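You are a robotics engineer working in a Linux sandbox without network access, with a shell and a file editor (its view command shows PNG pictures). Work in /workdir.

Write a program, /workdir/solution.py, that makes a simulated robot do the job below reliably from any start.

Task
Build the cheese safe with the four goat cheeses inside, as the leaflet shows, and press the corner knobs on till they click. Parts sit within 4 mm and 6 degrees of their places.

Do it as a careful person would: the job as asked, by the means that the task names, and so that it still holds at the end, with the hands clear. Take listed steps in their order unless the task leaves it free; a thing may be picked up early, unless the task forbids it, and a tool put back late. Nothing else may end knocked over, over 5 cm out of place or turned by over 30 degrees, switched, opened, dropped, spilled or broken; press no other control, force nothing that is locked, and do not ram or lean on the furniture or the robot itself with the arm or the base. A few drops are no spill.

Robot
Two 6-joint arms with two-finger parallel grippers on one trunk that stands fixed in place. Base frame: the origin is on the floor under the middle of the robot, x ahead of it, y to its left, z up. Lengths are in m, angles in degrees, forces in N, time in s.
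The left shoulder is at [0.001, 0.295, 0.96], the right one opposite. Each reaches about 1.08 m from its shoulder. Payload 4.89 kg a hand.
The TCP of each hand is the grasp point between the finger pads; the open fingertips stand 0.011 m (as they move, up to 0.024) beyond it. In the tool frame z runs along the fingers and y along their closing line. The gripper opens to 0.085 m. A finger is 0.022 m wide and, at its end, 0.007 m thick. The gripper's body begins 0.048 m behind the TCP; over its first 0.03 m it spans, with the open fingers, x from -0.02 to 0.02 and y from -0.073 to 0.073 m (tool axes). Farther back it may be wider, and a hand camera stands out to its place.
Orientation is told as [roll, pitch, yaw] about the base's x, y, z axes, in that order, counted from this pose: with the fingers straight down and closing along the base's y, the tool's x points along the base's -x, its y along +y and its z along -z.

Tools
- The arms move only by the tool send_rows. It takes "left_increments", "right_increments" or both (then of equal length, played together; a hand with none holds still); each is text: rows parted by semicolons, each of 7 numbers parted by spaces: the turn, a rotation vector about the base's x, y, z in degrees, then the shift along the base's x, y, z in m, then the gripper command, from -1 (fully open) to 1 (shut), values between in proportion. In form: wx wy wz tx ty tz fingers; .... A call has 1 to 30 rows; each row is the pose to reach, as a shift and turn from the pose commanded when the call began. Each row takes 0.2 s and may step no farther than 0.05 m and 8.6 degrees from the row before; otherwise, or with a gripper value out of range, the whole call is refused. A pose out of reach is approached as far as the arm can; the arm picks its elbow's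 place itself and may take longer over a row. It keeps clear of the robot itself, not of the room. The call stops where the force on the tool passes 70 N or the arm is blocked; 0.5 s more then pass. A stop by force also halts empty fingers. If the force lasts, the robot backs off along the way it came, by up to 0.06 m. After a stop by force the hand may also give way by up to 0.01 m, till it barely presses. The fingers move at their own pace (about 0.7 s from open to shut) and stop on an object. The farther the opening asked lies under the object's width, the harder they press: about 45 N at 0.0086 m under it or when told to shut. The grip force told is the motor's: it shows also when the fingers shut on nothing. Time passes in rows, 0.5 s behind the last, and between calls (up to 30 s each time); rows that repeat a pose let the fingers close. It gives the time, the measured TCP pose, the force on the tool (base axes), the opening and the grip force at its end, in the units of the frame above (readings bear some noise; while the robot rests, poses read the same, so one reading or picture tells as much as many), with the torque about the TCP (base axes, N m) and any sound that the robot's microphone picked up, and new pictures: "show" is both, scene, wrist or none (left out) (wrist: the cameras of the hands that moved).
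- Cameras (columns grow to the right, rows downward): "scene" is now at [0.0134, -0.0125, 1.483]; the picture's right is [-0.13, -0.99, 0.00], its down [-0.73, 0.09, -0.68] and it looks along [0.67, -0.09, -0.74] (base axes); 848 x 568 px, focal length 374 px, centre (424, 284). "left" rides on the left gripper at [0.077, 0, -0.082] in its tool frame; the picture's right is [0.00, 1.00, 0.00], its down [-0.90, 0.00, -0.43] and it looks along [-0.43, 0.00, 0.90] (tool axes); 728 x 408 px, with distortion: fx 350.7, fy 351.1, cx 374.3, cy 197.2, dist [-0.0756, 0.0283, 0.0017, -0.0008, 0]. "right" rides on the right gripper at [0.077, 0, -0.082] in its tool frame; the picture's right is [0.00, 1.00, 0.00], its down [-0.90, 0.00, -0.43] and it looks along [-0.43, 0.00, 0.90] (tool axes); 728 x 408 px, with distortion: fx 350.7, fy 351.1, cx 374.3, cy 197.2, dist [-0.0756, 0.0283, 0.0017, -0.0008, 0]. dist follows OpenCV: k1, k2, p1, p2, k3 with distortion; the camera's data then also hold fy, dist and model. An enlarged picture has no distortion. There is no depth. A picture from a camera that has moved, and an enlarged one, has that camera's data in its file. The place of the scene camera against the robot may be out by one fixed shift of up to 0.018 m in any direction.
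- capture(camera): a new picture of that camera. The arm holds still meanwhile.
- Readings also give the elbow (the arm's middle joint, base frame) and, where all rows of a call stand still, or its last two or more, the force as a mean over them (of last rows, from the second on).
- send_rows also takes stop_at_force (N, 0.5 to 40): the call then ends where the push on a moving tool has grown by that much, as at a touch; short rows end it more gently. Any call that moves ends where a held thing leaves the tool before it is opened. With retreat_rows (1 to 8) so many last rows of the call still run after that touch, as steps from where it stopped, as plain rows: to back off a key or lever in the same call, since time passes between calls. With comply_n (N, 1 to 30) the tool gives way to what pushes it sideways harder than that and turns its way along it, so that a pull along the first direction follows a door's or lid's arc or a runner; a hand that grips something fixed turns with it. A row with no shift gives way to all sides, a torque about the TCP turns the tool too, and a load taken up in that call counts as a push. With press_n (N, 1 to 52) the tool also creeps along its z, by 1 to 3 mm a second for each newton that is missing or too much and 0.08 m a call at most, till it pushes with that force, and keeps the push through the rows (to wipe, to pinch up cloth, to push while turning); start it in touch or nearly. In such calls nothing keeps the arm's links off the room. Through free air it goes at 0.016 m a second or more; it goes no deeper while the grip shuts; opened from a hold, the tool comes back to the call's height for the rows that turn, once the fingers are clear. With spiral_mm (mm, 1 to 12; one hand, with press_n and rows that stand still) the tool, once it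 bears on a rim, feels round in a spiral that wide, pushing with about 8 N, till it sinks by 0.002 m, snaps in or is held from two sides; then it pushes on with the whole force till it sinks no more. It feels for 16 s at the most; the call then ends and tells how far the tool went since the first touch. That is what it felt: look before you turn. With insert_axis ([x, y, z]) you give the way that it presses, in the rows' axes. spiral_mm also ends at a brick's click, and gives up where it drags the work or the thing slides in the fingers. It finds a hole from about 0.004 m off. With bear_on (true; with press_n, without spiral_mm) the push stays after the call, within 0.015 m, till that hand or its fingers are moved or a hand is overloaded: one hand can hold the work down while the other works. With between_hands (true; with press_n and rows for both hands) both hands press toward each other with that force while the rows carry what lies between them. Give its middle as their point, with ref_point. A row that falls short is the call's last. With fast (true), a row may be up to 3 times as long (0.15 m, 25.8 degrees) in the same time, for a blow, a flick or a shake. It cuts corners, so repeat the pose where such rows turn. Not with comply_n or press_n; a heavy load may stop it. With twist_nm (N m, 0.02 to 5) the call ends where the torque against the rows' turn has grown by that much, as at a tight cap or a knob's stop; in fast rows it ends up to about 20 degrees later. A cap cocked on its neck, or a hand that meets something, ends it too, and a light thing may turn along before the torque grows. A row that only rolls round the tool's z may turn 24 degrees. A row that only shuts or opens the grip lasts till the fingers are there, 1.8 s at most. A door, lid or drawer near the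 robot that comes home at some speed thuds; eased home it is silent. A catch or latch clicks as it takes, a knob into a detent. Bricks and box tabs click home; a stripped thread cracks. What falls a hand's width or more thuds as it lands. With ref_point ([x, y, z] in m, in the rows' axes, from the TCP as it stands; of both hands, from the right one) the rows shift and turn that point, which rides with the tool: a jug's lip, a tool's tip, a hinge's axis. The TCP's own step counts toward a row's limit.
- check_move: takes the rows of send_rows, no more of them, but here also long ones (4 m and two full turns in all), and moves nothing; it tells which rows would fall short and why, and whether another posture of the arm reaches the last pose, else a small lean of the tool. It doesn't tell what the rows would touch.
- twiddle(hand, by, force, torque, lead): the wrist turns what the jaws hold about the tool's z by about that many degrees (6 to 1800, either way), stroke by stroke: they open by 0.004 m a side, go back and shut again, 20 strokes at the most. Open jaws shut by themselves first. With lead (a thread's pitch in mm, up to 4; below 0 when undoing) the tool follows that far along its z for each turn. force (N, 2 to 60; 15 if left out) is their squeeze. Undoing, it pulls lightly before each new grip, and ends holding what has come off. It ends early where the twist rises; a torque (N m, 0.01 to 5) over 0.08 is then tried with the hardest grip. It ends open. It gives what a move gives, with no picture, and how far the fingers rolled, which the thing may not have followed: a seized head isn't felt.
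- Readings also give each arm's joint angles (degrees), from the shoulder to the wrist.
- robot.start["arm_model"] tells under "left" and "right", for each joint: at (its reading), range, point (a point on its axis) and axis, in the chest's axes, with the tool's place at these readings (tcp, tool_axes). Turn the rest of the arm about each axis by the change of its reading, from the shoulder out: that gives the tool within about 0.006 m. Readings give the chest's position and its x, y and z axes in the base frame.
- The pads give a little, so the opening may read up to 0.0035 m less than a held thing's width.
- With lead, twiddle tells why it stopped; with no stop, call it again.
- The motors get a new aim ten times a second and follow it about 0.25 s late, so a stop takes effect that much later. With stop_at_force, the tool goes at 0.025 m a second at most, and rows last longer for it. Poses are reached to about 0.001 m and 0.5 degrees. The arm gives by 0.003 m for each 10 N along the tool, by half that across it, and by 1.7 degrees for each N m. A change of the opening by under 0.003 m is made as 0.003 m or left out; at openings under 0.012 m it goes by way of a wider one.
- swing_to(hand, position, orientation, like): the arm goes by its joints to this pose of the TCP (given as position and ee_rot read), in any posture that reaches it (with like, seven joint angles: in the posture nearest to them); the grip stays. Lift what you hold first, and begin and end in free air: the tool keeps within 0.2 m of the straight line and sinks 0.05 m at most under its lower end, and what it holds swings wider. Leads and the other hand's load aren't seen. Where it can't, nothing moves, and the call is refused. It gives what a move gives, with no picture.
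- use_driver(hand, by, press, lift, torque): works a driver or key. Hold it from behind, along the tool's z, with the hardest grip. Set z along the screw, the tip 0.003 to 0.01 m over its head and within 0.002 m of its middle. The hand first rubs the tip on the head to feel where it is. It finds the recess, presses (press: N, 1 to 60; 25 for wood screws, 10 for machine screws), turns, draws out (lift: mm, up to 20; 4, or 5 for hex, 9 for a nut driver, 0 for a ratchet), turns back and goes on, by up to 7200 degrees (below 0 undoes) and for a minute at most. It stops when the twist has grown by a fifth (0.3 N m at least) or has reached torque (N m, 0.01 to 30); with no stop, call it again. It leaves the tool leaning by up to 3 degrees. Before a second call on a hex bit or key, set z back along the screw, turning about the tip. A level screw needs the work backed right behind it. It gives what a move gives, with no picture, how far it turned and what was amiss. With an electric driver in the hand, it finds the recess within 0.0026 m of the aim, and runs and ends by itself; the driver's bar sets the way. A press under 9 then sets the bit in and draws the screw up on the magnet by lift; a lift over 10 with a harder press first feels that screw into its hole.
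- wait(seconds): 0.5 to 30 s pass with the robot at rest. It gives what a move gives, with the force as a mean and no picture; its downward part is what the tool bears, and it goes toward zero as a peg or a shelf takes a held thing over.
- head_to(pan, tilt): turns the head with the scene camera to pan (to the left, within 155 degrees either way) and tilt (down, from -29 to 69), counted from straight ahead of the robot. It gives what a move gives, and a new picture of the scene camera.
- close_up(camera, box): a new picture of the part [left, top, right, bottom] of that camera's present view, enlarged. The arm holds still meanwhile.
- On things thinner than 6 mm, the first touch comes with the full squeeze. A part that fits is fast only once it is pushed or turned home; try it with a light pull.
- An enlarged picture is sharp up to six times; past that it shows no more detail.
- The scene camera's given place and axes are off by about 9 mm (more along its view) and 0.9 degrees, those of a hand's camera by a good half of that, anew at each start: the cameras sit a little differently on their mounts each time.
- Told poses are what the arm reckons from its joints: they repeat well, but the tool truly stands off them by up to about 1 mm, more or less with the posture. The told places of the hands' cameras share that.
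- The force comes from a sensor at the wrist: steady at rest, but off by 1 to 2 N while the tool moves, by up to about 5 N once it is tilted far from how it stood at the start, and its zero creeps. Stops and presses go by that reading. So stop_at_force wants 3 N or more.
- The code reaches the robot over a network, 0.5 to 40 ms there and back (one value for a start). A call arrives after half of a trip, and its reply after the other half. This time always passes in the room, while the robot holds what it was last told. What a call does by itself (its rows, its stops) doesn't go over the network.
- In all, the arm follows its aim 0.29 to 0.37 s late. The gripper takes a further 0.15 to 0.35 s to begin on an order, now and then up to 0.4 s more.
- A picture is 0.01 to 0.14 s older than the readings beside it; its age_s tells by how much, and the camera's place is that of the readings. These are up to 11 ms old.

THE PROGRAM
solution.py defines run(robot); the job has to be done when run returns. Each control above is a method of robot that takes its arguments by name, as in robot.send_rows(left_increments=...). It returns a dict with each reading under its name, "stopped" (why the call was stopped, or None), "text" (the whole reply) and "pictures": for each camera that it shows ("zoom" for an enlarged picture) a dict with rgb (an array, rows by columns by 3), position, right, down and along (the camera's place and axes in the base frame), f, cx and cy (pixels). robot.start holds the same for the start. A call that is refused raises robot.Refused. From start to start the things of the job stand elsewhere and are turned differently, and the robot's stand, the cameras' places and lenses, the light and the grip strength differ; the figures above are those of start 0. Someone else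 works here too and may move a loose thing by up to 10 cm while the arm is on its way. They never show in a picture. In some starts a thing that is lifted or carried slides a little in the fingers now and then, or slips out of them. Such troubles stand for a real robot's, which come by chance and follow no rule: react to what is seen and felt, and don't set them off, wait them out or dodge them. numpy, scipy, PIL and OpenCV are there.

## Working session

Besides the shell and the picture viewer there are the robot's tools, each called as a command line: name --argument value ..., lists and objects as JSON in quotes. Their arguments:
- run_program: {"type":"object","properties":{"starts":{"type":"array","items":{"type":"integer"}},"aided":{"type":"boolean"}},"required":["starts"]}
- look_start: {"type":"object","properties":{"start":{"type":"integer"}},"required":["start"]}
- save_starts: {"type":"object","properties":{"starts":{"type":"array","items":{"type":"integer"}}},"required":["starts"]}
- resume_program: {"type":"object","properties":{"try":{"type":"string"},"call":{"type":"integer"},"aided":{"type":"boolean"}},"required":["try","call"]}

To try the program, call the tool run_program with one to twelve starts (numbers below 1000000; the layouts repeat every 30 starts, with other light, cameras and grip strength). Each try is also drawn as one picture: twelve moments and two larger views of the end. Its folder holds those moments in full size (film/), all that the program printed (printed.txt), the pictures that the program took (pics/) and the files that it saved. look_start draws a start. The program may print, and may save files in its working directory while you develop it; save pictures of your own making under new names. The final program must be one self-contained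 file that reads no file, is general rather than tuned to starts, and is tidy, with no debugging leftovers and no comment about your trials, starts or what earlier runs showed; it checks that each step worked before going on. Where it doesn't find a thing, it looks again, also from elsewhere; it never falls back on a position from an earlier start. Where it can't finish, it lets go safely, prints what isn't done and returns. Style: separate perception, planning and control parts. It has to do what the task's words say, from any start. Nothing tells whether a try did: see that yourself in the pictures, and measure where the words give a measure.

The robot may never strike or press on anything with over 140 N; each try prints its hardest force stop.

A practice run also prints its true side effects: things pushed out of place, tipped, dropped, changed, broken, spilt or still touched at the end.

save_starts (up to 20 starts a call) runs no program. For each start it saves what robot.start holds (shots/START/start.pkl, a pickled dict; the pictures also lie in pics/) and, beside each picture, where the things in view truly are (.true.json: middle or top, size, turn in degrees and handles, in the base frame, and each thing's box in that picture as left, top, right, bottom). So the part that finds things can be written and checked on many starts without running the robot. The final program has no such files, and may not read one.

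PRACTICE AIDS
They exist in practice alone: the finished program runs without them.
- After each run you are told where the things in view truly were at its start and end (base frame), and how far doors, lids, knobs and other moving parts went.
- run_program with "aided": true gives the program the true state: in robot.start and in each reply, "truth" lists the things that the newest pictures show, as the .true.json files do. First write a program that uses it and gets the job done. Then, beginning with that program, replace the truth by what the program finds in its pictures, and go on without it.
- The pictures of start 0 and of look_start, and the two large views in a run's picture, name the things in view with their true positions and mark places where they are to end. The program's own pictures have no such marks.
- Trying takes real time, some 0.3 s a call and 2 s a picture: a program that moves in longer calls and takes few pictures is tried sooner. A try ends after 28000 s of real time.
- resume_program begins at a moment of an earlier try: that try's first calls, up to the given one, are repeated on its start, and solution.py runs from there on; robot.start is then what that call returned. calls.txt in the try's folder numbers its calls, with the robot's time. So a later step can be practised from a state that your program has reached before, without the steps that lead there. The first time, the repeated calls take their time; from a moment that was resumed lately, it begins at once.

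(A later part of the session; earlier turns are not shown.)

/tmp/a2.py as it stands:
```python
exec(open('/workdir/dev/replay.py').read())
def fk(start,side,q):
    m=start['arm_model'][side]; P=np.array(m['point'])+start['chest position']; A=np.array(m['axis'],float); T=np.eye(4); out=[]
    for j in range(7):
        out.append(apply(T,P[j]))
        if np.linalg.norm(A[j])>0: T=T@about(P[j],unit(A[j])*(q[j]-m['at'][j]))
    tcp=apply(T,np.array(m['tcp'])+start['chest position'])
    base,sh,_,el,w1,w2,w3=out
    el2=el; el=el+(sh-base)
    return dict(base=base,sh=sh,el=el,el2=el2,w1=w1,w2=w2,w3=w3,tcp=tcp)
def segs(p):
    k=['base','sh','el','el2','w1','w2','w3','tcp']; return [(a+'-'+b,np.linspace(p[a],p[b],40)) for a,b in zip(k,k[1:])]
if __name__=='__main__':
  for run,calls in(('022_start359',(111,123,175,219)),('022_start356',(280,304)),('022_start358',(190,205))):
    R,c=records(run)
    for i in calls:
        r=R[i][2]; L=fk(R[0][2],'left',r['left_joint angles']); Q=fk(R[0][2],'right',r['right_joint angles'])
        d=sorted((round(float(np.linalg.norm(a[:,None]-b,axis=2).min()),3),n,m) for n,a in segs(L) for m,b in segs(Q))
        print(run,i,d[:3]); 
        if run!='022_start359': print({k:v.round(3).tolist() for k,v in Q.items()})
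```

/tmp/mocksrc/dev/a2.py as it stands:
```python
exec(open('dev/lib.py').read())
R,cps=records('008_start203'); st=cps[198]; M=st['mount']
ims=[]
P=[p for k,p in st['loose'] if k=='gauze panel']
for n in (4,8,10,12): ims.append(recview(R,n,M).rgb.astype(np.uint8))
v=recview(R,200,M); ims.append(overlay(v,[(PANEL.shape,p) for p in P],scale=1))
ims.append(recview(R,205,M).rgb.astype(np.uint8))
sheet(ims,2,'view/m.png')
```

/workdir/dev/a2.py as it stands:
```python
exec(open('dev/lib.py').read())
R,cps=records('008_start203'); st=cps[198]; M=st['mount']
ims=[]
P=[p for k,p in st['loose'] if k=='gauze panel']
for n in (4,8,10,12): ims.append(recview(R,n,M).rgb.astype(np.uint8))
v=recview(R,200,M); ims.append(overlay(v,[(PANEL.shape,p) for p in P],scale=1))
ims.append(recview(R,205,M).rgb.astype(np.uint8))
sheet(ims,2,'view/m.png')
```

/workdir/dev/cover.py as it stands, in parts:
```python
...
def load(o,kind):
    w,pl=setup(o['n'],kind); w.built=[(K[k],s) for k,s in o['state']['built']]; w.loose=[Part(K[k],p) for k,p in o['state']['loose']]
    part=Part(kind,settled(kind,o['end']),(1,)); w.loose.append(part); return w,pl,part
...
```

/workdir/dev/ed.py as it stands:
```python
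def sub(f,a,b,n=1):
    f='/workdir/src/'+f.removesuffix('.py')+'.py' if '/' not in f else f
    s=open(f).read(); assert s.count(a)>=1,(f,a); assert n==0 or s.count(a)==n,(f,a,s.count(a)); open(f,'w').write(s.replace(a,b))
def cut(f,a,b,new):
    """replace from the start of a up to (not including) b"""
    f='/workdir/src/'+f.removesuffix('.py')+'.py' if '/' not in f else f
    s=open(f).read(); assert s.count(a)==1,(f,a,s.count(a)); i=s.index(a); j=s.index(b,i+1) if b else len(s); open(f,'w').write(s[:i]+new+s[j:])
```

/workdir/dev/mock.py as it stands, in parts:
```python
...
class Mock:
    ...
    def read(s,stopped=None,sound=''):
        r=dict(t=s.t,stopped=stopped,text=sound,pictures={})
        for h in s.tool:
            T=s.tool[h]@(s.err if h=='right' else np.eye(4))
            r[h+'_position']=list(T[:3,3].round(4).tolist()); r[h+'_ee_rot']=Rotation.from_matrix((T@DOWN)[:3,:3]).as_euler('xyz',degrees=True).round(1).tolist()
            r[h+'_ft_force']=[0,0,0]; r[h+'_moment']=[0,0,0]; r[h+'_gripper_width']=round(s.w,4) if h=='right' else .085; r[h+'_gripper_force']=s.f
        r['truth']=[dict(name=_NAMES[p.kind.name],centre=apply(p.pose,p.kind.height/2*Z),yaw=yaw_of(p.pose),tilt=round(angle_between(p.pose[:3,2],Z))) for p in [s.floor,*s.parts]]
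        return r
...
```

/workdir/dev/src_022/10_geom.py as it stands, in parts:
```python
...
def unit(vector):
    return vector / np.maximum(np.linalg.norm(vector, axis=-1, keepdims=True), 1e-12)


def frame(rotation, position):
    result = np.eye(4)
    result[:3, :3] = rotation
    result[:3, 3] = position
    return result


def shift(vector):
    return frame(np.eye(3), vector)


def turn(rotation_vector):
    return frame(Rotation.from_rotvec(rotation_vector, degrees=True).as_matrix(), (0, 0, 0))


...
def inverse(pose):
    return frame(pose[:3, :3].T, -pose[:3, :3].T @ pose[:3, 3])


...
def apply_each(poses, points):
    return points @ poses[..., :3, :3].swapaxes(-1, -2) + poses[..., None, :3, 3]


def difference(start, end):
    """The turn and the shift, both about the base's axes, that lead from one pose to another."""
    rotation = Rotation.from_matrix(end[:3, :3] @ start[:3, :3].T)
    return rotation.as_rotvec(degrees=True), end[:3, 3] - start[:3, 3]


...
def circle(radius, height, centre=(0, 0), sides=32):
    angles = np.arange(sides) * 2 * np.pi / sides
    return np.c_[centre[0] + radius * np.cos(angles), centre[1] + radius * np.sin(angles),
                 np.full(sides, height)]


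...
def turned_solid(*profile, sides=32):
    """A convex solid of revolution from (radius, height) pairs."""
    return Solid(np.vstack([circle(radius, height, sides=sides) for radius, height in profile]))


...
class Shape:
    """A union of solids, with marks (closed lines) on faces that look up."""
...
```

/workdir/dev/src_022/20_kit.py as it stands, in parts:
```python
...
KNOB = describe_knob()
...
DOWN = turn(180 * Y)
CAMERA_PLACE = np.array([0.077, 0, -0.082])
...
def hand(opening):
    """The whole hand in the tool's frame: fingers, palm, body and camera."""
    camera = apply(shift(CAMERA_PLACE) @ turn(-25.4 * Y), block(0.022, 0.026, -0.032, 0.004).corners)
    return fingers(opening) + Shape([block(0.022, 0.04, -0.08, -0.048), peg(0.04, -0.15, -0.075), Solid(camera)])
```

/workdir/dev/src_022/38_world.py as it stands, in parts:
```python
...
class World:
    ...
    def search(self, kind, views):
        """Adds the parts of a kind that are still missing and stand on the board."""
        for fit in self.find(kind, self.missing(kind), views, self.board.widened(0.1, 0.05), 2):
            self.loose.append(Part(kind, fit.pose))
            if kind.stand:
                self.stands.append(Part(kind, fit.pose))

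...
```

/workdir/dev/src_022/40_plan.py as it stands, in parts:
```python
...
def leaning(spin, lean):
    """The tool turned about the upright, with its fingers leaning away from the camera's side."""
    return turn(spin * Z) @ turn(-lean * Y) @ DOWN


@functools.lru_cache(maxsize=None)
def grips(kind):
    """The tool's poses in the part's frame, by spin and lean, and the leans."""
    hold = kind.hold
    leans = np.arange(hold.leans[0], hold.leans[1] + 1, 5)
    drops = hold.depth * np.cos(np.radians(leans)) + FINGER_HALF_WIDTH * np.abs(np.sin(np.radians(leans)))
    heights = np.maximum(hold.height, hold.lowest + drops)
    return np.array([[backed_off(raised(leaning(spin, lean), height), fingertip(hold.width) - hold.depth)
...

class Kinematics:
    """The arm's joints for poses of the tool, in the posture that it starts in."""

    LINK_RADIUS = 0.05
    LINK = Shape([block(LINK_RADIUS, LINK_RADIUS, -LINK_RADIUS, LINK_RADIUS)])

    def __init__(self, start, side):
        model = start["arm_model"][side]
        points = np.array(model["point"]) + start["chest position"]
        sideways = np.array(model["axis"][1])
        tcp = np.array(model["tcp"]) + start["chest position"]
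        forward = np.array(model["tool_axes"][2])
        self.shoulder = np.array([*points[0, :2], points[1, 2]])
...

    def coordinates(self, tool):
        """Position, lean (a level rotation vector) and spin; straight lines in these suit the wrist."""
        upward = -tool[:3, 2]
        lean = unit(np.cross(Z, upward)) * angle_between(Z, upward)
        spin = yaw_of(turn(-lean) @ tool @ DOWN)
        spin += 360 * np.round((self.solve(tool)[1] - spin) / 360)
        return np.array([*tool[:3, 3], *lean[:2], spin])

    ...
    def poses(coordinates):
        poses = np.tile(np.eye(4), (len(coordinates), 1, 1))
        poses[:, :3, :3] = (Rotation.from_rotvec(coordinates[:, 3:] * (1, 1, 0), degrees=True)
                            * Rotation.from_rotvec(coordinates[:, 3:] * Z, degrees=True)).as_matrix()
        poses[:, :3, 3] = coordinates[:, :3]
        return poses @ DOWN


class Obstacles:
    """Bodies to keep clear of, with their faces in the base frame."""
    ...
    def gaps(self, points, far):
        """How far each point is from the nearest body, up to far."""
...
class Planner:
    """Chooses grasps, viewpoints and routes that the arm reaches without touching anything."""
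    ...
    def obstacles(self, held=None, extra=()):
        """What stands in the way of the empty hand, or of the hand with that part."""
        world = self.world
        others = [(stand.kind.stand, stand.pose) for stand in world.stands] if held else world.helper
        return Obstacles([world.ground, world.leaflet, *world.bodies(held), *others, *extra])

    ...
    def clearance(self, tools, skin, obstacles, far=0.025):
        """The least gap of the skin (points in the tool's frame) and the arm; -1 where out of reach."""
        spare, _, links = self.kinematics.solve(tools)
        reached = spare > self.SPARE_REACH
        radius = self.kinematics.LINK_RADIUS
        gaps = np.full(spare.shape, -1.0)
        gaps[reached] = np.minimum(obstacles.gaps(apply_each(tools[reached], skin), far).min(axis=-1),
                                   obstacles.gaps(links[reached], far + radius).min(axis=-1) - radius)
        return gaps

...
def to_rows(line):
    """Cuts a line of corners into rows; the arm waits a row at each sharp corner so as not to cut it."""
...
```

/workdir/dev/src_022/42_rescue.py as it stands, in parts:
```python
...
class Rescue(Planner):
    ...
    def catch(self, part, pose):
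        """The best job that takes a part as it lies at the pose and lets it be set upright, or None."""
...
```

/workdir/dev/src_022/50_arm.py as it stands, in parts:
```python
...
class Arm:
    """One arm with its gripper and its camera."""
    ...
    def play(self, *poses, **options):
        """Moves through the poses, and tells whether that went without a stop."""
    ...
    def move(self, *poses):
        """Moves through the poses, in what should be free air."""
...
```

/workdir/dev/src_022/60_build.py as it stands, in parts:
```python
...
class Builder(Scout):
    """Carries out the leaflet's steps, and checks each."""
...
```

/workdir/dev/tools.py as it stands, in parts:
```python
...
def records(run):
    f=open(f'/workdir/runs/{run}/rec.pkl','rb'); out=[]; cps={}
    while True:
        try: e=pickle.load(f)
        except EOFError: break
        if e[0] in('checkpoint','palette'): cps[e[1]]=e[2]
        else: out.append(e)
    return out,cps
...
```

```bash
cd /workdir; cat > /tmp/e1.py <<'E'
exec(open('/workdir/dev/ed.py').read())
f='/workdir/src/40_plan.py'
cut(f,'    LINK_RADIUS = 0.05\n','    def coordinates(self, tool):','''    # The links from the hand to the shoulder: by how many balls each is taken, and their radius.
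    LINKS = ((3, 0.05), (3, 0.05), (3, 0.05), (6, 0.055), (3, 0.08), (5, 0.1))
    RADII = np.repeat([radius for _, radius in LINKS], [count for count, _ in LINKS])
    NEAREST = 0.25  # with the wrist nearer to the shoulder, the arm would meet the trunk

    def __init__(self, start, side):
        model = start["arm_model"][side]
        points = np.array(model["point"]) + start["chest position"]
        sideways = np.array(model["axis"][1])
        tcp = np.array(model["tcp"]) + start["chest position"]
        forward = np.array(model["tool_axes"][2])
        self.shoulder = np.array([*points[0, :2], points[1, 2]])
        self.upper_offset, self.offset = (points[[1, 5]] - self.shoulder) @ sideways
        self.upper, self.lower = np.linalg.norm(np.cross(points[[3, 4]] - points[[1, 3]], sideways), axis=1)
        self.tool = (tcp - points[5]) @ forward
        self.wrist = np.linalg.norm(tcp - self.tool * forward - points[5])
        self.pitch_range = np.array(model["range"][4]) + (5, -5)
        self.roll_limit = model["range"][6][1] - 5

    def solve(self, tools):
        """For each pose: the reach to spare, the tool's spin with its turns counted, and points in the arm."""
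        axes = tools[..., :3, :3]
        centre = tools[..., :3, 3] - self.tool * axes[..., 2]
        x, y, _ = np.moveaxis(centre - self.shoulder, -1, 0)
        heading = np.arctan2(y, x) - np.arcsin(np.clip(self.offset / np.hypot(x, y), -1, 1))
        sideways = np.stack([-np.sin(heading), np.cos(heading), 0 * heading], axis=-1)
        ahead = unit(np.cross(axes[..., 2], sideways))
        bend = centre - self.wrist * ahead
        wrist = bend - self.offset * sideways
        reach, outward = np.linalg.norm(wrist - self.shoulder, axis=-1), unit(wrist - self.shoulder)
        along = np.minimum((self.upper ** 2 - self.lower ** 2 + reach ** 2) / (2 * reach), self.upper)[..., None]
        elbow = self.shoulder + along * outward + np.sqrt(self.upper ** 2 - along ** 2) * np.cross(outward, sideways)
        forearm = wrist - elbow
        pitch = 90 + np.degrees(np.arctan2(dot(ahead, np.cross(forearm, sideways)), dot(ahead, forearm)))
        roll = np.degrees(np.arctan2(dot(axes[..., 1], ahead), -dot(axes[..., 0], ahead)))
        free = ((self.pitch_range[0] < pitch) & (pitch < self.pitch_range[1]) & (np.abs(roll) < self.roll_limit)
                & (np.abs(dot(axes[..., 2], sideways)) < 0.92))
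        spare = np.minimum(self.upper + self.lower - reach, reach - self.NEAREST)
        joints = [centre + 0.07 * axes[..., 2], centre, bend, wrist, elbow,
                  *(point + self.upper_offset * sideways for point in (elbow, self.shoulder))]
        links = [a + (b - a) * step / count
                 for a, b, (count, _) in zip(joints, joints[1:], self.LINKS) for step in range(count)]
        return np.where(free, spare, -1), np.degrees(heading) - roll, np.stack(links, axis=-2)

    def bodies(self, tool, opening):
        """The hand and the arm, for the other arm to keep clear of."""
        links = zip(self.solve(tool)[2][1:], self.RADII[1:])
        return [(hand(opening), tool), *((ball(radius), shift(link)) for link, radius in links)]

''')
sub(f,'''        radius = self.kinematics.LINK_RADIUS
''','''        radii = self.kinematics.RADII
''')
sub(f,"obstacles.gaps(links[reached], far + radius).min(axis=-1) - radius)","(obstacles.gaps(links[reached], far + radii.max()) - radii).min(axis=-1))")
sub(f,'''class Kinematics:''','''@functools.lru_cache(maxsize=None)
def ball(radius):
    return Shape([turned_solid((0.45 * radius, -radius), (1.08 * radius, -0.4 * radius),
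                               (1.08 * radius, 0.4 * radius), (0.45 * radius, radius), sides=8)])


class Kinematics:''')
sub('/workdir/src/10_geom.py','def frame(rotation, position):','''def dot(first, second):
    return (first * second).sum(axis=-1)


def frame(rotation, position):''')
E
cat dev/ed.py; python /tmp/e1.py; grep -n -E "\.span|LINK|\bball\b|\bdot\b" src/*.py dev/*.py | head -30; cat dev/lib.py | head -30; cat dev/build.py
```

```text
def sub(f,a,b,n=1):
    f='/workdir/src/'+f.removesuffix('.py')+'.py' if '/' not in f else f
    s=open(f).read(); assert s.count(a)>=1,(f,a); assert n==0 or s.count(a)==n,(f,a,s.count(a)); open(f,'w').write(s.replace(a,b))
def cut(f,a,b,new):
    """replace from the start of a up to (not including) b"""
    f='/workdir/src/'+f.removesuffix('.py')+'.py' if '/' not in f else f
    s=open(f).read(); assert s.count(a)==1,(f,a,s.count(a)); i=s.index(a); j=s.index(b,i+1) if b else len(s); open(f,'w').write(s[:i]+new+s[j:])
src/10_geom.py:12:def dot(first, second):
src/35_find.py:45:            layer = view.sample(view.tones, grid) @ np.float32(np.divide(tone, np.dot(tone, tone)))
src/40_plan.py:51:def ball(radius):
src/40_plan.py:60:    LINKS = ((3, 0.05), (3, 0.05), (3, 0.05), (6, 0.055), (3, 0.08), (5, 0.1))
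src/40_plan.py:61:    RADII = np.repeat([radius for _, radius in LINKS], [count for count, _ in LINKS])
src/40_plan.py:92:        pitch = 90 + np.degrees(np.arctan2(dot(ahead, np.cross(forearm, sideways)), dot(ahead, forearm)))
src/40_plan.py:93:        roll = np.degrees(np.arctan2(dot(axes[..., 1], ahead), -dot(axes[..., 0], ahead)))
src/40_plan.py:95:                & (np.abs(dot(axes[..., 2], sideways)) < 0.92))
src/40_plan.py:100:                 for a, b, (count, _) in zip(joints, joints[1:], self.LINKS) for step in range(count)]
src/40_plan.py:106:        return [(hand(opening), tool), *((ball(radius), shift(link)) for link, radius in links)]
src/42_rescue.py:109:        """A job that takes a knob like a ball, to put it down in the open as it lies; or None."""
src/42_rescue.py:110:        ball = shift(part.middle) @ inverse(KNOB.catch.places[0])
src/42_rescue.py:111:        job = self.catch(part, ball) if part.kind is KNOB else None
src/42_rescue.py:112:        return job and replace(job, grip=inverse(part.pose) @ ball @ job.grip, seat=inverse(ball) @ part.pose)
import glob as _g
exec(''.join(open(f).read() for f in sorted(_g.glob('/workdir/src/*.py'))+['/workdir/dev/tools.py']))
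import json
NAMES={'rack':'drying rack','cheese':'goat cheese','post':'grooved post','gauze panel':'gauze panel','front panel':'front panel','roof':'safe roof','knob':'corner knob','floor':'cheese safe floor'}
def tpose(t): return shift([*t['centre'][:2],0.742])@turn(t['yaw']*Z)
LAYOUT={RACK:[(-.3,.105,0)],CHEESE:[(u,-.105,0) for u in(.15,.23,.31,.39)],POST:[(u,v,0) for u in(.145,.2) for v in(-.035,.025)],PANEL:[(u,-.061,90) for u in(-.418,-.362,-.306)],FRONT:[(-.25,-.061,90)],ROOF:[(.34,.05,0)],KNOB:[(u,v,0) for u in(-.14,-.195) for v in(-.107,-.047)]}
def true_world(F):
    w=World(Area(F,(-.55,.55),(-.146,.184)))
    for k,L in LAYOUT.items():
        for u,v,a in L:
            p=F@shift([u,v,0])@turn(a*Z); w.loose.append(Part(k,p))
            if k.stand: w.stands.append(Part(k,p))
    return w
"""python dev/build.py final | dev [--resume TRY CALL] [--patch file]"""
import glob,sys,re,pickle,base64,zlib
src=''.join(open(f).read() for f in sorted(glob.glob('/workdir/src/*.py')))
a=sys.argv[1:]
if a[0]=='final':
    src=''.join(l for l in src.splitlines(True) if not re.match(r'\s*note\(',l))
else:
    res=''
    if '--resume' in a:
        i=a.index('--resume'); f=open(f'/workdir/runs/{a[i+1]}/rec.pkl','rb'); st=pal=None
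        while True:
            try: e=pickle.load(f)
            except EOFError: break
            if e[0]=='checkpoint' and e[1]==int(a[i+2]): st=e[2]
            if e[0]=='palette': pal=e[2]
        st['palette']=pal
        res=base64.b64encode(zlib.compress(pickle.dumps(st))).decode(); assert st
    src+=open('/workdir/dev/harness.py').read()+f'\n_RESUME={res!r}\n'
    if '--patch' in a: src+=open(a[a.index('--patch')+1]).read()
compile(src,'solution.py','exec'); open('/workdir/solution.py','w').write(src); print(len(src.splitlines()),'lines')
```

```bash
cd /workdir; cat > /tmp/e2.py <<'E'
exec(open('/workdir/dev/ed.py').read())
f='42_rescue'
sub(f,'''        ball = shift(part.middle) @ inverse(KNOB.catch.places[0])
        job = self.catch(part, ball) if part.kind is KNOB else None
        return job and replace(job, grip=inverse(part.pose) @ ball @ job.grip, seat=inverse(ball) @ part.pose)''','''        upright = shift(part.middle) @ inverse(KNOB.catch.places[0])
        job = self.catch(part, upright) if part.kind is KNOB else None
        return job and replace(job, grip=inverse(part.pose) @ upright @ job.grip, seat=inverse(upright) @ part.pose)''')
E
python /tmp/e2.py; cat > /tmp/a4.py <<'E'
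__name__='x'; exec(open('/tmp/a2.py').read())
R,c=records('022_start356'); st=R[0][2]
for side in('left','right'):
    K=Kinematics(st,side); err=[]
    for n,kw,r in R[::3]:
        if side+'_position' not in r: continue
        T=frame(Rotation.from_euler('xyz',r[side+'_ee_rot'],degrees=True).as_matrix(),r[side+'_position'])@DOWN
        sp,spin,links=K.solve(T); err.append(np.linalg.norm(links[15]-r[side+'_elbow']))
        q=r[side+'_joint angles']
        if sp<0: print(side,q,sp)
    print(side,np.max(err))
E
python /tmp/a4.py
cat > /tmp/probe.py <<'E'

def run(robot):
    import pickle
    rng=np.random.default_rng(0); out=[]
    A={s:Arm(robot,s) for s in('left','right')}; K={s:Kinematics(robot.start,s) for s in A}
    def go(s,T):
        line=np.array([K[s].coordinates(A[s].aim),K[s].coordinates(T)]); A[s].play(*K[s].poses(to_rows(line)[1:]))
        for a in A.values(): a.readings=A[s].readings
    def probe(s,lo,hi,leans,n):
        for _ in range(n):
            T=turn(rng.uniform(*leans)*circle(1,0,sides=360)[rng.integers(360)])@leaning(rng.uniform(0,360),0); T[:3,3]=rng.uniform(lo,hi)
            c=np.linspace(K[s].coordinates(A[s].aim),K[s].coordinates(T),31)[1:]; rows=K[s].poses(c)
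            text=';'.join(' '.join('%.5f'%v for v in np.r_[(*difference(A[s].aim,r),-1)]) for r in rows)
            try: t=robot.check_move(**{s+'_increments':text})['text']
            except robot.Refused as e: t='REFUSED '+str(e)
            out.append((s,rows,A['left'].pose,A['right'].pose,t))
    A['left'].move(Builder.PARKED)
    go('right',shift((0.6,-0.15,1.05))@leaning(30,0))
    probe('right',(0.25,-0.3,0.75),(0.55,0.2,1.1),(30,80),90)
    for T in(shift((0.62,-0.025,1.06))@leaning(-60,0),shift((0.66,-0.06,1.07))@turn(40*X)@leaning(30,0)):
        go('right',T); probe('left',(0.35,-0.12,0.95),(0.65,0.1,1.25),(55,105),60)
    go('right',shift((0.76,-0.27,1.05))@leaning(15,0))
    go('left',shift((0.54,-0.02,1.02))@turn(-15*Z)@leaning(0,60))
    probe('right',(0.4,-0.15,1.0),(0.7,0.1,1.25),(0,40),50)
    pickle.dump((robot.start['arm_model'],robot.start['chest position'],out),open('probe.pkl','wb')); print(out[0][-1]); print(len(out))
E
python dev/build.py dev --patch /tmp/probe.py
```

```text
left [7.6, 36.3, 0.0, 143.2, 273.0, 58.7, 7.7] -1.0
left [7.6, 36.3, 0.0, 143.1, 273.0, 58.7, 7.7] -1.0
left [7.6, 36.3, 0.0, 143.2, 273.0, 58.7, 7.7] -1.0
left [7.6, 36.3, 0.0, 143.2, 273.0, 58.7, 7.7] -1.0
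left [7.6, 36.3, 0.0, 143.2, 273.0, 58.7, 7.7] -1.0
left [7.6, 36.3, 0.0, 143.2, 273.0, 58.7, 7.7] -1.0
left [10.6, 39.7, 0.0, 141.2, 273.9, 63.6, 4.0] -1.0
left [9.8, 39.5, 0.0, 142.1, 274.0, 62.3, 3.5] -1.0
left [10.1, 39.4, 0.0, 141.9, 273.9, 62.9, 3.7] -1.0
left [10.1, 39.4, 0.0, 141.9, 273.9, 62.9, 3.7] -1.0
left [10.1, 39.4, 0.0, 141.9, 273.8, 62.9, 3.7] -1.0
left [10.1, 39.5, 0.0, 141.9, 273.9, 62.9, 3.7] -1.0
left [10.1, 39.4, 0.0, 141.9, 273.9, 62.9, 3.7] -1.0
left [10.1, 39.5, 0.0, 141.9, 273.9, 62.9, 3.7] -1.0
left [10.1, 39.4, 0.0, 141.9, 273.9, 62.9, 3.7] -1.0
left [10.1, 39.4, 0.0, 141.9, 273.9, 62.9, 3.7] -1.0
left [10.1, 39.4, 0.0, 141.9, 273.9, 62.9, 3.7] -1.0
left [10.1, 39.5, 0.0, 141.9, 273.9, 62.9, 3.7] -1.0
left [10.1, 39.5, 0.0, 141.9, 273.9, 62.9, 3.7] -1.0
left [10.1, 39.5, 0.0, 141.9, 273.9, 62.9, 3.7] -1.0
left [10.1, 39.4, 0.0, 141.9, 273.9, 62.9, 3.7] -1.0
left [10.1, 39.4, 0.0, 141.9, 273.9, 62.9, 3.7] -1.0
left [10.1, 39.4, 0.0, 141.9, 273.9, 62.9, 3.7] -1.0
left [10.1, 39.4, 0.0, 141.8, 273.9, 62.9, 3.7] -1.0
left [10.1, 39.4, 0.0, 141.8, 273.9, 62.9, 3.7] -1.0
left [10.1, 39.4, 0.0, 141.8, 273.9, 62.9, 3.8] -1.0
left [10.1, 39.4, 0.0, 141.8, 273.9, 62.9, 3.8] -1.0
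left [10.2, 39.4, 0.0, 141.8, 273.9, 62.9, 3.8] -1.0
left [10.2, 39.4, 0.0, 141.8, 273.9, 62.9, 3.8] -1.0
left [10.2, 39.4, 0.0, 141.8, 273.9, 62.9, 3.8] -1.0
left [10.2, 39.4, 0.0, 141.8, 273.9, 62.9, 3.8] -1.0
left [10.2, 39.4, 0.0, 141.8, 273.9, 62.9, 3.8] -1.0
left [10.2, 39.4, 0.0, 141.8, 273.9, 62.9, 3.8] -1.0
left [10.2, 39.4, 0.0, 141.8, 273.9, 62.9, 3.8] -1.0
left [10.2, 39.4, 0.0, 141.8, 273.9, 62.9, 3.8] -1.0
left [10.1, 39.4, 0.0, 141.8, 273.9, 62.9, 3.8] -1.0
left [10.1, 39.4, 0.0, 141.8, 273.9, 62.9, 3.8] -1.0
left [10.1, 39.4, 0.0, 141.8, 273.9, 62.9, 3.8] -1.0
left [10.1, 39.4, 0.0, 141.8, 273.9, 62.9, 3.8] -1.0
left [10.1, 39.4, 0.0, 141.8, 273.9, 62.9, 3.8] -1.0
left [10.1, 39.4, 0.0, 141.8, 273.9, 62.9, 3.8] -1.0
left [10.1, 39.4, 0.0, 141.8, 273.9, 62.9, 3.8] -1.0
left 0.007817522281187358
right [10.8, 45.6, 0.0, 153.0, 248.6, 61.5, -46.0] -0.056111646205484506
right 0.007889036636903225
2836 lines
```

run_program --starts '[356]' --aided true

```text
start 356: the program ran to its end; ended at 20 s after 266 calls; force stops 0; side effects: none; picture: runs/023_start356/film.png
truly, at the start (base frame, m): cheese safe floor middle [0.799, -0.253, 0.757], turned -46.0 degrees; drying rack middle [0.665, 0.035, 0.776], turned -46.0 degrees; goat cheese middle [0.827, -0.434, 0.753], turned -46.0 degrees; goat cheese middle [0.883, -0.492, 0.753], turned -46.0 degrees; goat cheese middle [0.939, -0.549, 0.753], turned -46.0 degrees; goat cheese middle [0.994, -0.607, 0.753], turned -46.0 degrees; grooved post middle [0.874, -0.382, 0.82], turned -46.0 degrees; grooved post middle [0.913, -0.421, 0.82], turned -46.0 degrees; grooved post middle [0.917, -0.34, 0.82], turned -46.0 degrees; grooved post middle [0.956, -0.38, 0.82], turned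 -46.0 degrees; gauze panel middle [0.463, 0.004, 0.801], turned 44.0 degrees; gauze panel middle [0.502, -0.036, 0.801], turned 44.0 degrees; gauze panel middle [0.541, -0.077, 0.801], turned 44.0 degrees; front panel middle [0.584, -0.12, 0.801], turned 44.0 degrees; safe roof middle [1.071, -0.463, 0.762], turned -46.0 degrees; corner knob middle [0.585, -0.188, 0.753], turned -46.0 degrees
truly, at the end (base frame, m): cheese safe floor middle [0.799, -0.253, 0.757], turned -46.0 degrees; drying rack middle [0.665, 0.035, 0.776], turned -46.0 degrees; goat cheese middle [0.827, -0.434, 0.753], turned -46.0 degrees; goat cheese middle [0.883, -0.492, 0.753], turned -46.0 degrees; goat cheese middle [0.939, -0.549, 0.753], turned -46.0 degrees; goat cheese middle [0.994, -0.607, 0.753], turned -46.0 degrees; grooved post middle [0.874, -0.382, 0.82], turned -46.0 degrees; grooved post middle [0.913, -0.421, 0.82], turned -46.0 degrees; grooved post middle [0.917, -0.34, 0.82], turned -46.0 degrees; grooved post middle [0.956, -0.38, 0.82], turned -46.0 degrees; gauze panel middle [0.463, 0.004, 0.801], turned 44.0 degrees; gauze panel middle [0.502, -0.036, 0.801], turned 44.0 degrees; gauze panel middle [0.541, -0.077, 0.801], turned 44.0 degrees; front panel middle [0.584, -0.12, 0.801], turned 44.0 degrees; safe roof middle [1.071, -0.463, 0.762], turned -46.0 degrees; corner knob middle [0.585, -0.188, 0.753], turned -46.0 degrees
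every row is in reach
260
```

```bash
cd /workdir; cat > /tmp/a5.py <<'E'
exec(open('/workdir/dev/lib.py').read())
import pickle
model,chest,out=pickle.load(open('/workdir/runs/023_start356/probe.pkl','rb'))
st={'arm_model':model,'chest position':chest}; K={s:Kinematics(st,s) for s in('left','right')}
seen=set(); stat=collections.Counter()
for s,rows,L,R,t in out:
    o='left' if s=='right' else 'right'; T=L if o=='left' else R
    P=Planner(K[s],None); obs=Obstacles(K[o].bodies(T,0.085))
    sp,_,links=K[s].solve(rows); g=P.clearance(rows,hand(0.085).skin,obs,0.1)
    bad=np.flatnonzero(g<0.005); first=bad[0]+1 if len(bad) else 99
    m=re.search(r'row (\d+): ([^;]*);',t)
    if not m:
        stat['ok',first==99]+=1
        if 'every' not in t: print(t[:200])
        elif first<99: print('  over',s,first,'spare',sp.min().round(3),'gap',g[sp>0.006].min().round(3))
        continue
    n,why=int(m.group(1)),m.group(2)[:32]
    stat[why,first<=n]+=1
    if first>n or 'meet' in why: print('MISS' if first>n else 'hit ',s,why,n,first,'gap',g[n-1].round(3),'spare',sp[n-1].round(3),'tcp',rows[n-1][:3,3].round(2),'centre',links[n-1][3].round(2),'bend',links[n-1][6].round(2),'wrist',links[n-1][9].round(2))
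print(stat)
E
python /tmp/a5.py
```

```text
  over right 28 spare 0.054 gap -0.028
  over right 30 spare 0.002 gap 0.1
hit  right the arm would meet the robot's b 22 17 gap -1.0 spare -0.112 tcp [ 0.44 -0.25  0.86] centre [ 0.31 -0.35  1.04] bend [ 0.22 -0.33  0.99] wrist [ 0.19 -0.46  0.99]
  over right 22 spare -1.0 gap 0.1
hit  right the arm would meet the robot's b 26 20 gap -1.0 spare -0.109 tcp [ 0.36 -0.26  0.91] centre [ 0.26 -0.34  1.12] bend [ 0.17 -0.31  1.08] wrist [ 0.13 -0.44  1.08]
  over right 28 spare -0.027 gap 0.1
hit  right the arm would meet the robot's b 27 27 gap -1.0 spare -1.0 tcp [ 0.49 -0.06  0.95] centre [0.35 0.12 1.02] bend [0.3  0.06 1.08] wrist [ 0.4  -0.03  1.08]
hit  right the arm would meet the robot's b 23 22 gap -0.026 spare 0.241 tcp [0.37 0.11 1.06] centre [0.16 0.14 1.18] bend [0.12 0.05 1.13] wrist [0.24 0.   1.13]
hit  right the arm would meet the other arm 30 28 gap -1.0 spare -1.0 tcp [0.25 0.08 0.93] centre [0.25 0.29 1.05] bend [0.23 0.24 1.13] wrist [0.35 0.18 1.13]
  over right 29 spare -1.0 gap 0.1
  over right 28 spare 0.209 gap -0.032
  over right 29 spare 0.234 gap -0.007
  over right 28 spare 0.133 gap -0.011
  over right 29 spare -1.0 gap 0.038
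MISS right joint 6 at its end (1 is at the  23 30 gap 0.1 spare 0.233 tcp [ 0.53 -0.23  1.01] centre [ 0.66 -0.38  1.16] bend [ 0.59 -0.36  1.23] wrist [ 0.57 -0.5   1.23]
MISS right the arm would meet the robot's b 30 99 gap 0.089 spare 0.024 tcp [ 0.28 -0.1   0.75] centre [ 0.11 -0.03  0.91] bend [ 0.07 -0.12  0.9 ] wrist [ 0.19 -0.19  0.9 ]
  over right 26 spare -1.0 gap 0.1
  over right 30 spare -1.0 gap 0.1
MISS right joint 6 at its end (1 is at the  26 99 gap 0.1 spare 0.182 tcp [ 0.53 -0.24  1.  ] centre [ 0.71 -0.36  1.11] bend [ 0.66 -0.36  1.2 ] wrist [ 0.65 -0.49  1.2 ]
MISS right joint 6 at its end (1 is at the  29 99 gap 0.1 spare 0.262 tcp [ 0.33 -0.03  0.76] centre [ 0.54 -0.1   0.86] bend [ 0.49 -0.11  0.95] wrist [ 0.54 -0.24  0.95]
  over right 28 spare 0.225 gap -0.022
  over right 30 spare -1.0 gap 0.1
MISS right joint 6 at its end (1 is at the  23 99 gap 0.1 spare 0.063 tcp [ 0.42 -0.19  1.07] centre [ 0.36 -0.37  1.22] bend [ 0.27 -0.34  1.22] wrist [ 0.23 -0.47  1.22]
MISS right joint 6 at its end (1 is at the  28 29 gap 0.1 spare 0.216 tcp [0.34 0.07 0.83] centre [ 0.49 -0.06  0.96] bend [ 0.42 -0.1   1.01] wrist [ 0.48 -0.22  1.01]
  over right 26 spare -0.043 gap 0.1
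  over right 28 spare 0.001 gap 0.1
hit  left the arm would meet the other arm 22 21 gap -0.023 spare 0.226 tcp [0.56 0.16 1.13] centre [ 0.48 -0.    1.29] bend [0.4  0.05 1.3 ] wrist [0.47 0.16 1.3 ]
  over left 28 spare 0.132 gap 0.003
  over left 19 spare -1.0 gap 0.076
  over left 28 spare 0.222 gap -0.012
  over left 20 spare -0.0 gap 0.034
hit  left the arm would meet the other arm 19 18 gap -0.024 spare 0.141 tcp [0.45 0.21 1.18] centre [0.51 0.01 1.3 ] bend [0.45 0.04 1.38] wrist [0.52 0.16 1.38]
hit  left the arm would meet the other arm 27 26 gap -0.022 spare 0.202 tcp [0.55 0.06 1.22] centre [ 0.4  -0.07  1.35] bend [ 0.33 -0.01  1.34] wrist [0.42 0.09 1.34]
  over left 24 spare -0.024 gap 0.075
  over left 26 spare 0.097 gap -0.016
MISS left the arm would meet the robot's b 25 28 gap 0.081 spare 0.149 tcp [0.38 0.01 1.13] centre [ 0.14 -0.01  1.15] bend [0.13 0.02 1.06] wrist [0.25 0.08 1.06]
hit  left the arm would meet the other arm 23 22 gap -0.024 spare 0.158 tcp [0.36 0.1  1.12] centre [0.51 0.01 1.28] bend [0.46 0.04 1.35] wrist [0.52 0.16 1.35]
  over left 27 spare 0.134 gap -0.03
hit  left the arm would meet the other arm 28 27 gap -0.026 spare 0.152 tcp [0.44 0.11 1.04] centre [ 0.42 -0.13  1.06] bend [ 0.41 -0.13  1.16] wrist [ 0.51 -0.03  1.16]
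  over left 26 spare 0.269 gap -0.018
  over left 29 spare -1.0 gap 0.032
hit  left the arm would meet the other arm 21 20 gap -0.025 spare 0.15 tcp [0.44 0.18 1.1 ] centre [0.56 0.03 1.25] bend [0.51 0.06 1.33] wrist [0.56 0.18 1.33]
  over left 27 spare 0.065 gap -0.01
hit  left the arm would meet the other arm 23 22 gap -0.022 spare 0.021 tcp [0.52 0.06 1.17] centre [0.7  0.04 1.33] bend [0.63 0.07 1.4 ] wrist [0.68 0.19 1.4 ]
hit  left the arm would meet the other arm 28 22 gap -0.019 spare 0.166 tcp [0.55 0.03 1.1 ] centre [ 0.45 -0.15  1.22] bend [ 0.38 -0.08  1.26] wrist [0.47 0.01 1.26]
  over left 23 spare 0.062 gap -0.011
hit  left the arm would meet the other arm 20 19 gap -0.036 spare 0.124 tcp [0.51 0.13 1.2 ] centre [ 0.48 -0.05  1.36] bend [0.41 0.   1.41] wrist [0.49 0.11 1.41]
hit  left the arm would meet the other arm 20 20 gap -0.016 spare 0.152 tcp [0.45 0.12 1.11] centre [ 0.44 -0.1   1.19] bend [ 0.4  -0.07  1.28] wrist [0.49 0.03 1.28]
hit  left the arm would meet the other arm 22 21 gap -0.028 spare 0.071 tcp [0.41 0.13 1.23] centre [ 0.5  -0.05  1.37] bend [ 0.45 -0.02  1.45] wrist [0.52 0.09 1.45]
MISS left the arm would meet the robot's b 23 25 gap 0.026 spare 0.205 tcp [0.37 0.04 1.16] centre [ 0.17 -0.03  1.28] bend [0.12 0.05 1.25] wrist [0.24 0.12 1.25]
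hit  left the arm would meet the other arm 20 20 gap -0.005 spare 0.246 tcp [0.51 0.15 1.08] centre [ 0.46 -0.01  1.26] bend [0.38 0.05 1.28] wrist [0.45 0.16 1.28]
  over left 27 spare -1.0 gap 0.1
MISS left the arm would meet the robot's b 21 23 gap 0.068 spare 0.226 tcp [0.51 0.15 1.23] centre [0.32 0.03 1.32] bend [0.26 0.08 1.26] wrist [0.34 0.18 1.26]
MISS left the arm would meet the robot's b 12 20 gap 0.1 spare 0.137 tcp [0.35 0.35 1.15] centre [0.25 0.42 1.36] bend [0.18 0.35 1.35] wrist [0.09 0.45 1.35]
hit  left the arm would meet the other arm 22 22 gap -0.014 spare 0.123 tcp [0.39 0.15 1.15] centre [0.57 0.05 1.27] bend [0.53 0.07 1.36] wrist [0.58 0.19 1.36]
  over left 26 spare -1.0 gap 0.008
MISS left joint 6 at its end (1 is at the  21 25 gap 0.025 spare 0.224 tcp [0.43 0.11 1.19] centre [ 0.32 -0.07  1.31] bend [ 0.26 -0.    1.35] wrist [0.36 0.09 1.35]
hit  left the arm would meet the other arm 25 24 gap -0.017 spare 0.143 tcp [0.45 0.14 1.11] centre [ 0.44 -0.1   1.14] bend [ 0.43 -0.09  1.24] wrist [0.52 0.01 1.24]
  over left 28 spare 0.073 gap -0.013
hit  left the arm would meet the other arm 26 24 gap -0.04 spare 0.042 tcp [0.47 0.03 1.17] centre [0.67 0.04 1.32] bend [0.61 0.06 1.4 ] wrist [0.66 0.19 1.4 ]
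hit  left the arm would meet the other arm 21 19 gap -0.036 spare 0.212 tcp [0.56 0.22 1.09] centre [0.52 0.   1.18] bend [0.46 0.04 1.24] wrist [0.52 0.15 1.24]
  over left 28 spare -1.0 gap -0.004
  over left 20 spare -0.028 gap 0.1
MISS left the arm would meet the other arm 27 99 gap 0.043 spare 0.28 tcp [0.43 0.14 1.07] centre [ 0.33 -0.06  1.17] bend [0.28 0.   1.23] wrist [0.37 0.09 1.23]
  over left 23 spare -1.0 gap 0.056
  over left 15 spare -0.049 gap 0.09
hit  left the arm would meet the other arm 23 22 gap -0.024 spare 0.183 tcp [0.55 0.11 1.21] centre [ 0.44 -0.06  1.35] bend [0.36 0.01 1.36] wrist [0.44 0.11 1.36]
  over left 27 spare 0.149 gap -0.013
hit  left the arm would meet the other arm 25 25 gap -0.01 spare 0.025 tcp [0.36 0.02 1.18] centre [ 0.53 -0.14  1.21] bend [ 0.52 -0.13  1.31] wrist [ 0.61 -0.03  1.31]
  over left 30 spare 0.131 gap -0.007
MISS left joint 6 at its end (1 is at the  28 99 gap 0.1 spare 0.08 tcp [0.36 0.09 1.22] centre [0.28 0.29 1.32] bend [0.2  0.29 1.26] wrist [0.19 0.42 1.26]
  over left 29 spare -1.0 gap 0.1
  over left 29 spare 0.067 gap 0.001
  over left 29 spare 0.071 gap -0.022
  over left 29 spare -1.0 gap 0.035
hit  left the arm would meet the other arm 26 23 gap -0.028 spare 0.033 tcp [0.57 0.08 1.12] centre [ 0.56 -0.16  1.17] bend [ 0.54 -0.14  1.26] wrist [ 0.62 -0.03  1.26]
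  over left 22 spare 0.001 gap 0.1
  over left 29 spare 0.136 gap -0.018
MISS left joint 6 at its end (1 is at the  26 99 gap 0.1 spare 0.231 tcp [0.55 0.15 1.13] centre [0.62 0.36 1.22] bend [0.56 0.35 1.29] wrist [0.54 0.49 1.29]
MISS left joint 6 at its end (1 is at the  20 25 gap 0.1 spare 0.268 tcp [0.5  0.18 1.07] centre [0.58 0.4  1.16] bend [0.51 0.38 1.24] wrist [0.49 0.51 1.24]
hit  left the arm would meet the other arm 26 26 gap -0.016 spare 0.133 tcp [0.38 0.13 1.08] centre [0.58 0.01 1.11] bend [0.57 0.01 1.21] wrist [0.63 0.13 1.21]
  over left 28 spare 0.106 gap -0.009
hit  left the arm would meet the other arm 26 25 gap -0.01 spare 0.013 tcp [0.52 0.   1.2 ] centre [ 0.47 -0.22  1.27] bend [ 0.43 -0.19  1.36] wrist [ 0.53 -0.1   1.36]
MISS left the arm would meet the robot's b 20 25 gap 0.1 spare 0.283 tcp [0.48 0.24 1.17] centre [0.4  0.05 1.29] bend [0.32 0.1  1.32] wrist [0.39 0.21 1.32]
MISS left the arm would meet the robot's b 20 28 gap 0.1 spare 0.256 tcp [0.36 0.2  1.19] centre [0.25 0.02 1.3 ] bend [0.19 0.09 1.35] wrist [0.28 0.18 1.35]
  over left 29 spare 0.023 gap -0.014
MISS left the arm would meet the robot's b 19 21 gap 0.1 spare 0.154 tcp [0.38 0.14 1.14] centre [0.2  0.03 1.26] bend [0.13 0.11 1.24] wrist [0.24 0.19 1.24]
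MISS left joint 6 at its end (1 is at the  29 99 gap 0.097 spare 0.196 tcp [0.53 0.09 1.1 ] centre [0.65 0.3  1.14] bend [0.62 0.3  1.24] wrist [0.61 0.43 1.24]
hit  left the arm would meet the other arm 22 21 gap -0.032 spare 0.048 tcp [0.52 0.06 1.07] centre [ 0.65 -0.06  1.22] bend [ 0.6  -0.03  1.3 ] wrist [0.66 0.08 1.3 ]
MISS left the arm would meet the robot's b 19 22 gap 0.1 spare 0.257 tcp [0.53 0.26 1.19] centre [0.45 0.05 1.31] bend [0.37 0.1  1.33] wrist [0.43 0.22 1.33]
MISS left the arm would meet the robot's b 29 30 gap 0.01 spare 0.279 tcp [ 0.39 -0.02  1.21] centre [ 0.19 -0.09  1.32] bend [ 0.14 -0.01  1.29] wrist [0.26 0.05 1.29]
  over left 26 spare -1.0 gap 0.1
MISS left the arm would meet the robot's b 25 99 gap 0.1 spare 0.266 tcp [0.42 0.13 1.  ] centre [ 0.32 -0.08  1.02] bend [ 0.3  -0.07  1.11] wrist [0.4  0.02 1.11]
MISS left the arm would meet the robot's b 30 99 gap 0.1 spare 0.123 tcp [0.39 0.06 1.02] centre [ 0.19 -0.02  1.14] bend [0.14 0.06 1.1 ] wrist [0.25 0.14 1.1 ]
hit  left the arm would meet the other arm 25 24 gap -0.03 spare 0.117 tcp [0.4  0.01 1.03] centre [ 0.61 -0.02  1.15] bend [0.57 0.   1.23] wrist [0.63 0.12 1.23]
  over left 26 spare -1.0 gap 0.025
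hit  left the arm would meet the other arm 28 25 gap -0.032 spare 0.062 tcp [0.54 0.08 1.08] centre [ 0.57 -0.14  1.16] bend [ 0.53 -0.11  1.25] wrist [ 0.61 -0.01  1.25]
MISS left the arm would meet the robot's b 24 26 gap 0.029 spare 0.046 tcp [0.49 0.03 1.21] centre [ 0.44 -0.19  1.28] bend [ 0.4  -0.15  1.37] wrist [ 0.5  -0.06  1.37]
MISS left the arm would meet the robot's b 17 21 gap 0.1 spare 0.18 tcp [0.37 0.27 1.18] centre [0.26 0.1  1.3 ] bend [0.18 0.16 1.31] wrist [0.26 0.27 1.31]
hit  left the arm would meet the other arm 21 21 gap 0.003 spare 0.052 tcp [0.46 0.08 1.19] centre [ 0.48 -0.15  1.26] bend [ 0.45 -0.12  1.35] wrist [ 0.55 -0.02  1.35]
hit  right the arm would meet the other arm 27 20 gap -0.034 spare 0.176 tcp [0.44 0.04 1.08] centre [0.49 0.04 1.32] bend [ 0.41 -0.01  1.34] wrist [ 0.49 -0.12  1.34]
  over right 24 spare 0.136 gap -0.015
hit  right the arm would meet the other arm 28 15 gap -0.038 spare 0.271 tcp [0.44 0.07 1.02] centre [ 0.44 -0.01  1.25] bend [ 0.36 -0.06  1.23] wrist [ 0.43 -0.18  1.23]
hit  right the arm would meet the other arm 28 17 gap -0.038 spare 0.23 tcp [0.46 0.03 1.04] centre [0.46 0.03 1.28] bend [ 0.38 -0.03  1.28] wrist [ 0.46 -0.14  1.28]
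hit  right the arm would meet the other arm 29 28 gap -0.017 spare 0.211 tcp [ 0.41 -0.    1.15] centre [ 0.41 -0.    1.39] bend [ 0.33 -0.06  1.39] wrist [ 0.41 -0.17  1.39]
  over right 22 spare 0.135 gap -0.039
  over right 29 spare 0.138 gap 0.004
  over right 24 spare 0.135 gap -0.013
  over right 27 spare 0.133 gap 0.0
hit  right the arm would meet the other arm 26 20 gap -0.032 spare 0.192 tcp [0.46 0.05 1.06] centre [0.49 0.04 1.3 ] bend [ 0.41 -0.01  1.31] wrist [ 0.49 -0.12  1.31]
MISS right joint 6 at its end (1 is at the  30 99 gap 0.1 spare 0.074 tcp [0.52 0.03 1.23] centre [0.52 0.03 1.48] bend [ 0.44 -0.02  1.48] wrist [ 0.51 -0.14  1.48]
hit  right the arm would meet the other arm 26 22 gap -0.029 spare 0.184 tcp [0.48 0.01 1.08] centre [0.47 0.06 1.31] bend [0.39 0.   1.32] wrist [ 0.47 -0.1   1.32]
hit  right the arm would meet the other arm 24 21 gap -0.034 spare 0.225 tcp [ 0.48 -0.01  1.08] centre [ 0.41 -0.08  1.3 ] bend [ 0.33 -0.13  1.25] wrist [ 0.39 -0.24  1.25]
MISS right joint 6 at its end (1 is at the  28 30 gap 0.073 spare 0.045 tcp [0.62 0.05 1.14] centre [0.6  0.12 1.37] bend [0.51 0.06 1.38] wrist [ 0.59 -0.05  1.38]
  over right 29 spare -0.004 gap 0.025
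  over right 21 spare 0.115 gap -0.019
Counter({('ok', True): 120, ('ok', np.False_): 52, ('the arm would meet the other arm', np.True_): 33, ('joint 3 at its end (1 is at the ', np.True_): 16, ("the arm would meet the robot's b", False): 14, ('joint 6 at its end (1 is at the ', np.False_): 12, ('joint 6 at its end (1 is at the ', np.True_): 7, ("the arm would meet the robot's b", np.True_): 4, ("the arm can't take that pose fro", np.True_): 1, ('the arm would meet the other arm', False): 1})
```

```bash
cd /workdir; cat > /tmp/a6.py <<'E'
exec(open('/workdir/dev/lib.py').read())
import pickle
model,chest,out=pickle.load(open('/workdir/runs/023_start356/probe.pkl','rb'))
st={'arm_model':model,'chest position':chest}; K={s:Kinematics(st,s) for s in('left','right')}
okd=[]
for s,rows,L,R,t in out:
    sp,spin,links=K[s].solve(rows)
    inward=unit(links[:,6]-links[:,9]); zin=dot(rows[:,:3,2],inward)
    ahead=unit(links[:,3]-links[:,6]); roll=np.degrees(np.arctan2(dot(rows[:,:3,1],ahead),-dot(rows[:,:3,0],ahead)))
    fore=links[:,9,None]+np.linspace(0,1,20)[:,None]*(links[:,15,None]-links[:,9,None])
    cam=apply_each(rows,np.array([CAMERA_PLACE+(0.01,0,-0.01),(0,0,-0.05),(0,0,0),(0,0,-.12)])); d=np.linalg.norm(cam[:,:,None]-fore[:,None],axis=-1).min(axis=2)
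    m=re.search(r'row (\d+): ([^;]*);',t); n=int(m.group(1)) if m else 31
    okd+=list(zip(d[:n-1].min(axis=1),zin[:n-1]))
    if not m: continue
    why=m.group(2)[:32]
    if 'body' in why: print(s,'body',n,'zin',zin[n-2:n].round(2),'d',d[n-1].round(3),'pole',np.hypot(*links[n-1,:10,:2].T).min().round(3),'spare',sp[n-1].round(2))
    if 'joint 6' in why and sp[n-1]>0: print(s,'j6',n,roll[[0,10,n-3,n-2,n-1,29]].round(0),t[:150].replace('\n',' | '))
okd=np.array(okd); print(np.sort(okd[:,0])[:20].round(3),np.sort(okd[:,1])[:20].round(2))
E
python /tmp/a6.py
```

```text
right j6 23 [ -9.  56. 119. 125. 131. 174.] right hand would fall short: row 23, 24, 25, 26, 27, 28, 29, 30 (row 23: joint 6 at its end (1 is at the shoulder); short by 0.002 m and 50.0 degrees;
right j6 26 [-10.  49. 124. 130. 136. 159.] right hand would fall short: row 26, 27, 28, 29, 30 (row 26: joint 6 at its end (1 is at the shoulder); short by 0.002 m and 50.0 degrees; another pos
right j6 29 [-10.  52. 142. 147. 152. 157.] right hand would fall short: row 29, 30 (row 29: joint 6 at its end (1 is at the shoulder); short by 0.001 m and 32.0 degrees; another posture of the 
right j6 23 [ -9.  62. 126. 132. 137. 156.] right hand would fall short: row 23, 24, 25, 26, 27, 28, 29, 30 (row 23: joint 6 at its end (1 is at the shoulder); short by 0.003 m and 31.0 degrees;
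right j6 28 [ -9.  58. 155. 161. 167. 179.] right hand would fall short: row 28, 29, 30 (row 28: joint 6 at its end (1 is at the shoulder); short by 0.001 m and 13.0 degrees; no clear posture re
left j6 21 [ 54.  84. 114. 118. 122. 149.] left hand would fall short: row 21, 22, 23, 24, 25, 26, 27, 28, 29, 30 (row 21: joint 6 at its end (1 is at the shoulder); short by 0.003 m and 38.0 d
left j6 28 [ 55. 115. 165. 164. 163. 162.] left hand would fall short: row 28, 29, 30 (row 28: joint 6 at its end (1 is at the shoulder); short by 0.002 m and 11.0 degrees; another posture of t
left j6 26 [  40.  -45. -136. -141. -147. -165.] left hand would fall short: row 26, 27, 28, 29, 30 (row 26: joint 6 at its end (1 is at the shoulder); short by 0.0 m and 25.0 degrees; another postur
left j6 20 [  38.  -67. -129. -137. -145. -165.] left hand would fall short: row 20, 21, 22, 23, 24, 25, 26, 27, 28, 29, 30 (row 20: joint 6 at its end (1 is at the shoulder); short by 0.001 m and 29
left j6 29 [  40.  -38. -129. -133. -136. -138.] left hand would fall short: row 29, 30 (row 29: joint 6 at its end (1 is at the shoulder); short by 0.001 m and 31.0 degrees; another posture of the a
left j6 28 [ 55. 106. 134. 139. 145. 158.] left hand would fall short: row 28, 29, 30 (row 28: joint 6 at its end (1 is at the shoulder); short by 0.003 m and 39.0 degrees; another posture of t
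right j6 30 [ -19.  -71. -156. -161. -166. -166.] right hand would fall short: row 30 (row 30: joint 6 at its end (1 is at the shoulder); short by 0.003 m and 17.0 degrees; another posture of the arm 
right j6 28 [ -19.  -73. -153. -158. -163. -174.] right hand would fall short: row 28, 29, 30 (row 28: joint 6 at its end (1 is at the shoulder); short by 0.002 m and 21.0 degrees; another posture of 
[0.028 0.032 0.034 0.037 0.039 0.042 0.044 0.046 0.047 0.05  0.052 0.054 0.054 0.054 0.056 0.056 0.056 0.057 0.057 0.057] [-0.98 -0.98 -0.97 -0.97 -0.96 -0.96 -0.95 -0.94 -0.94 -0.93 -0.93 -0.92 -0.92 -0.92 -0.92 -0.92 -0.91 -0.91 -0.91 -0.91]
```

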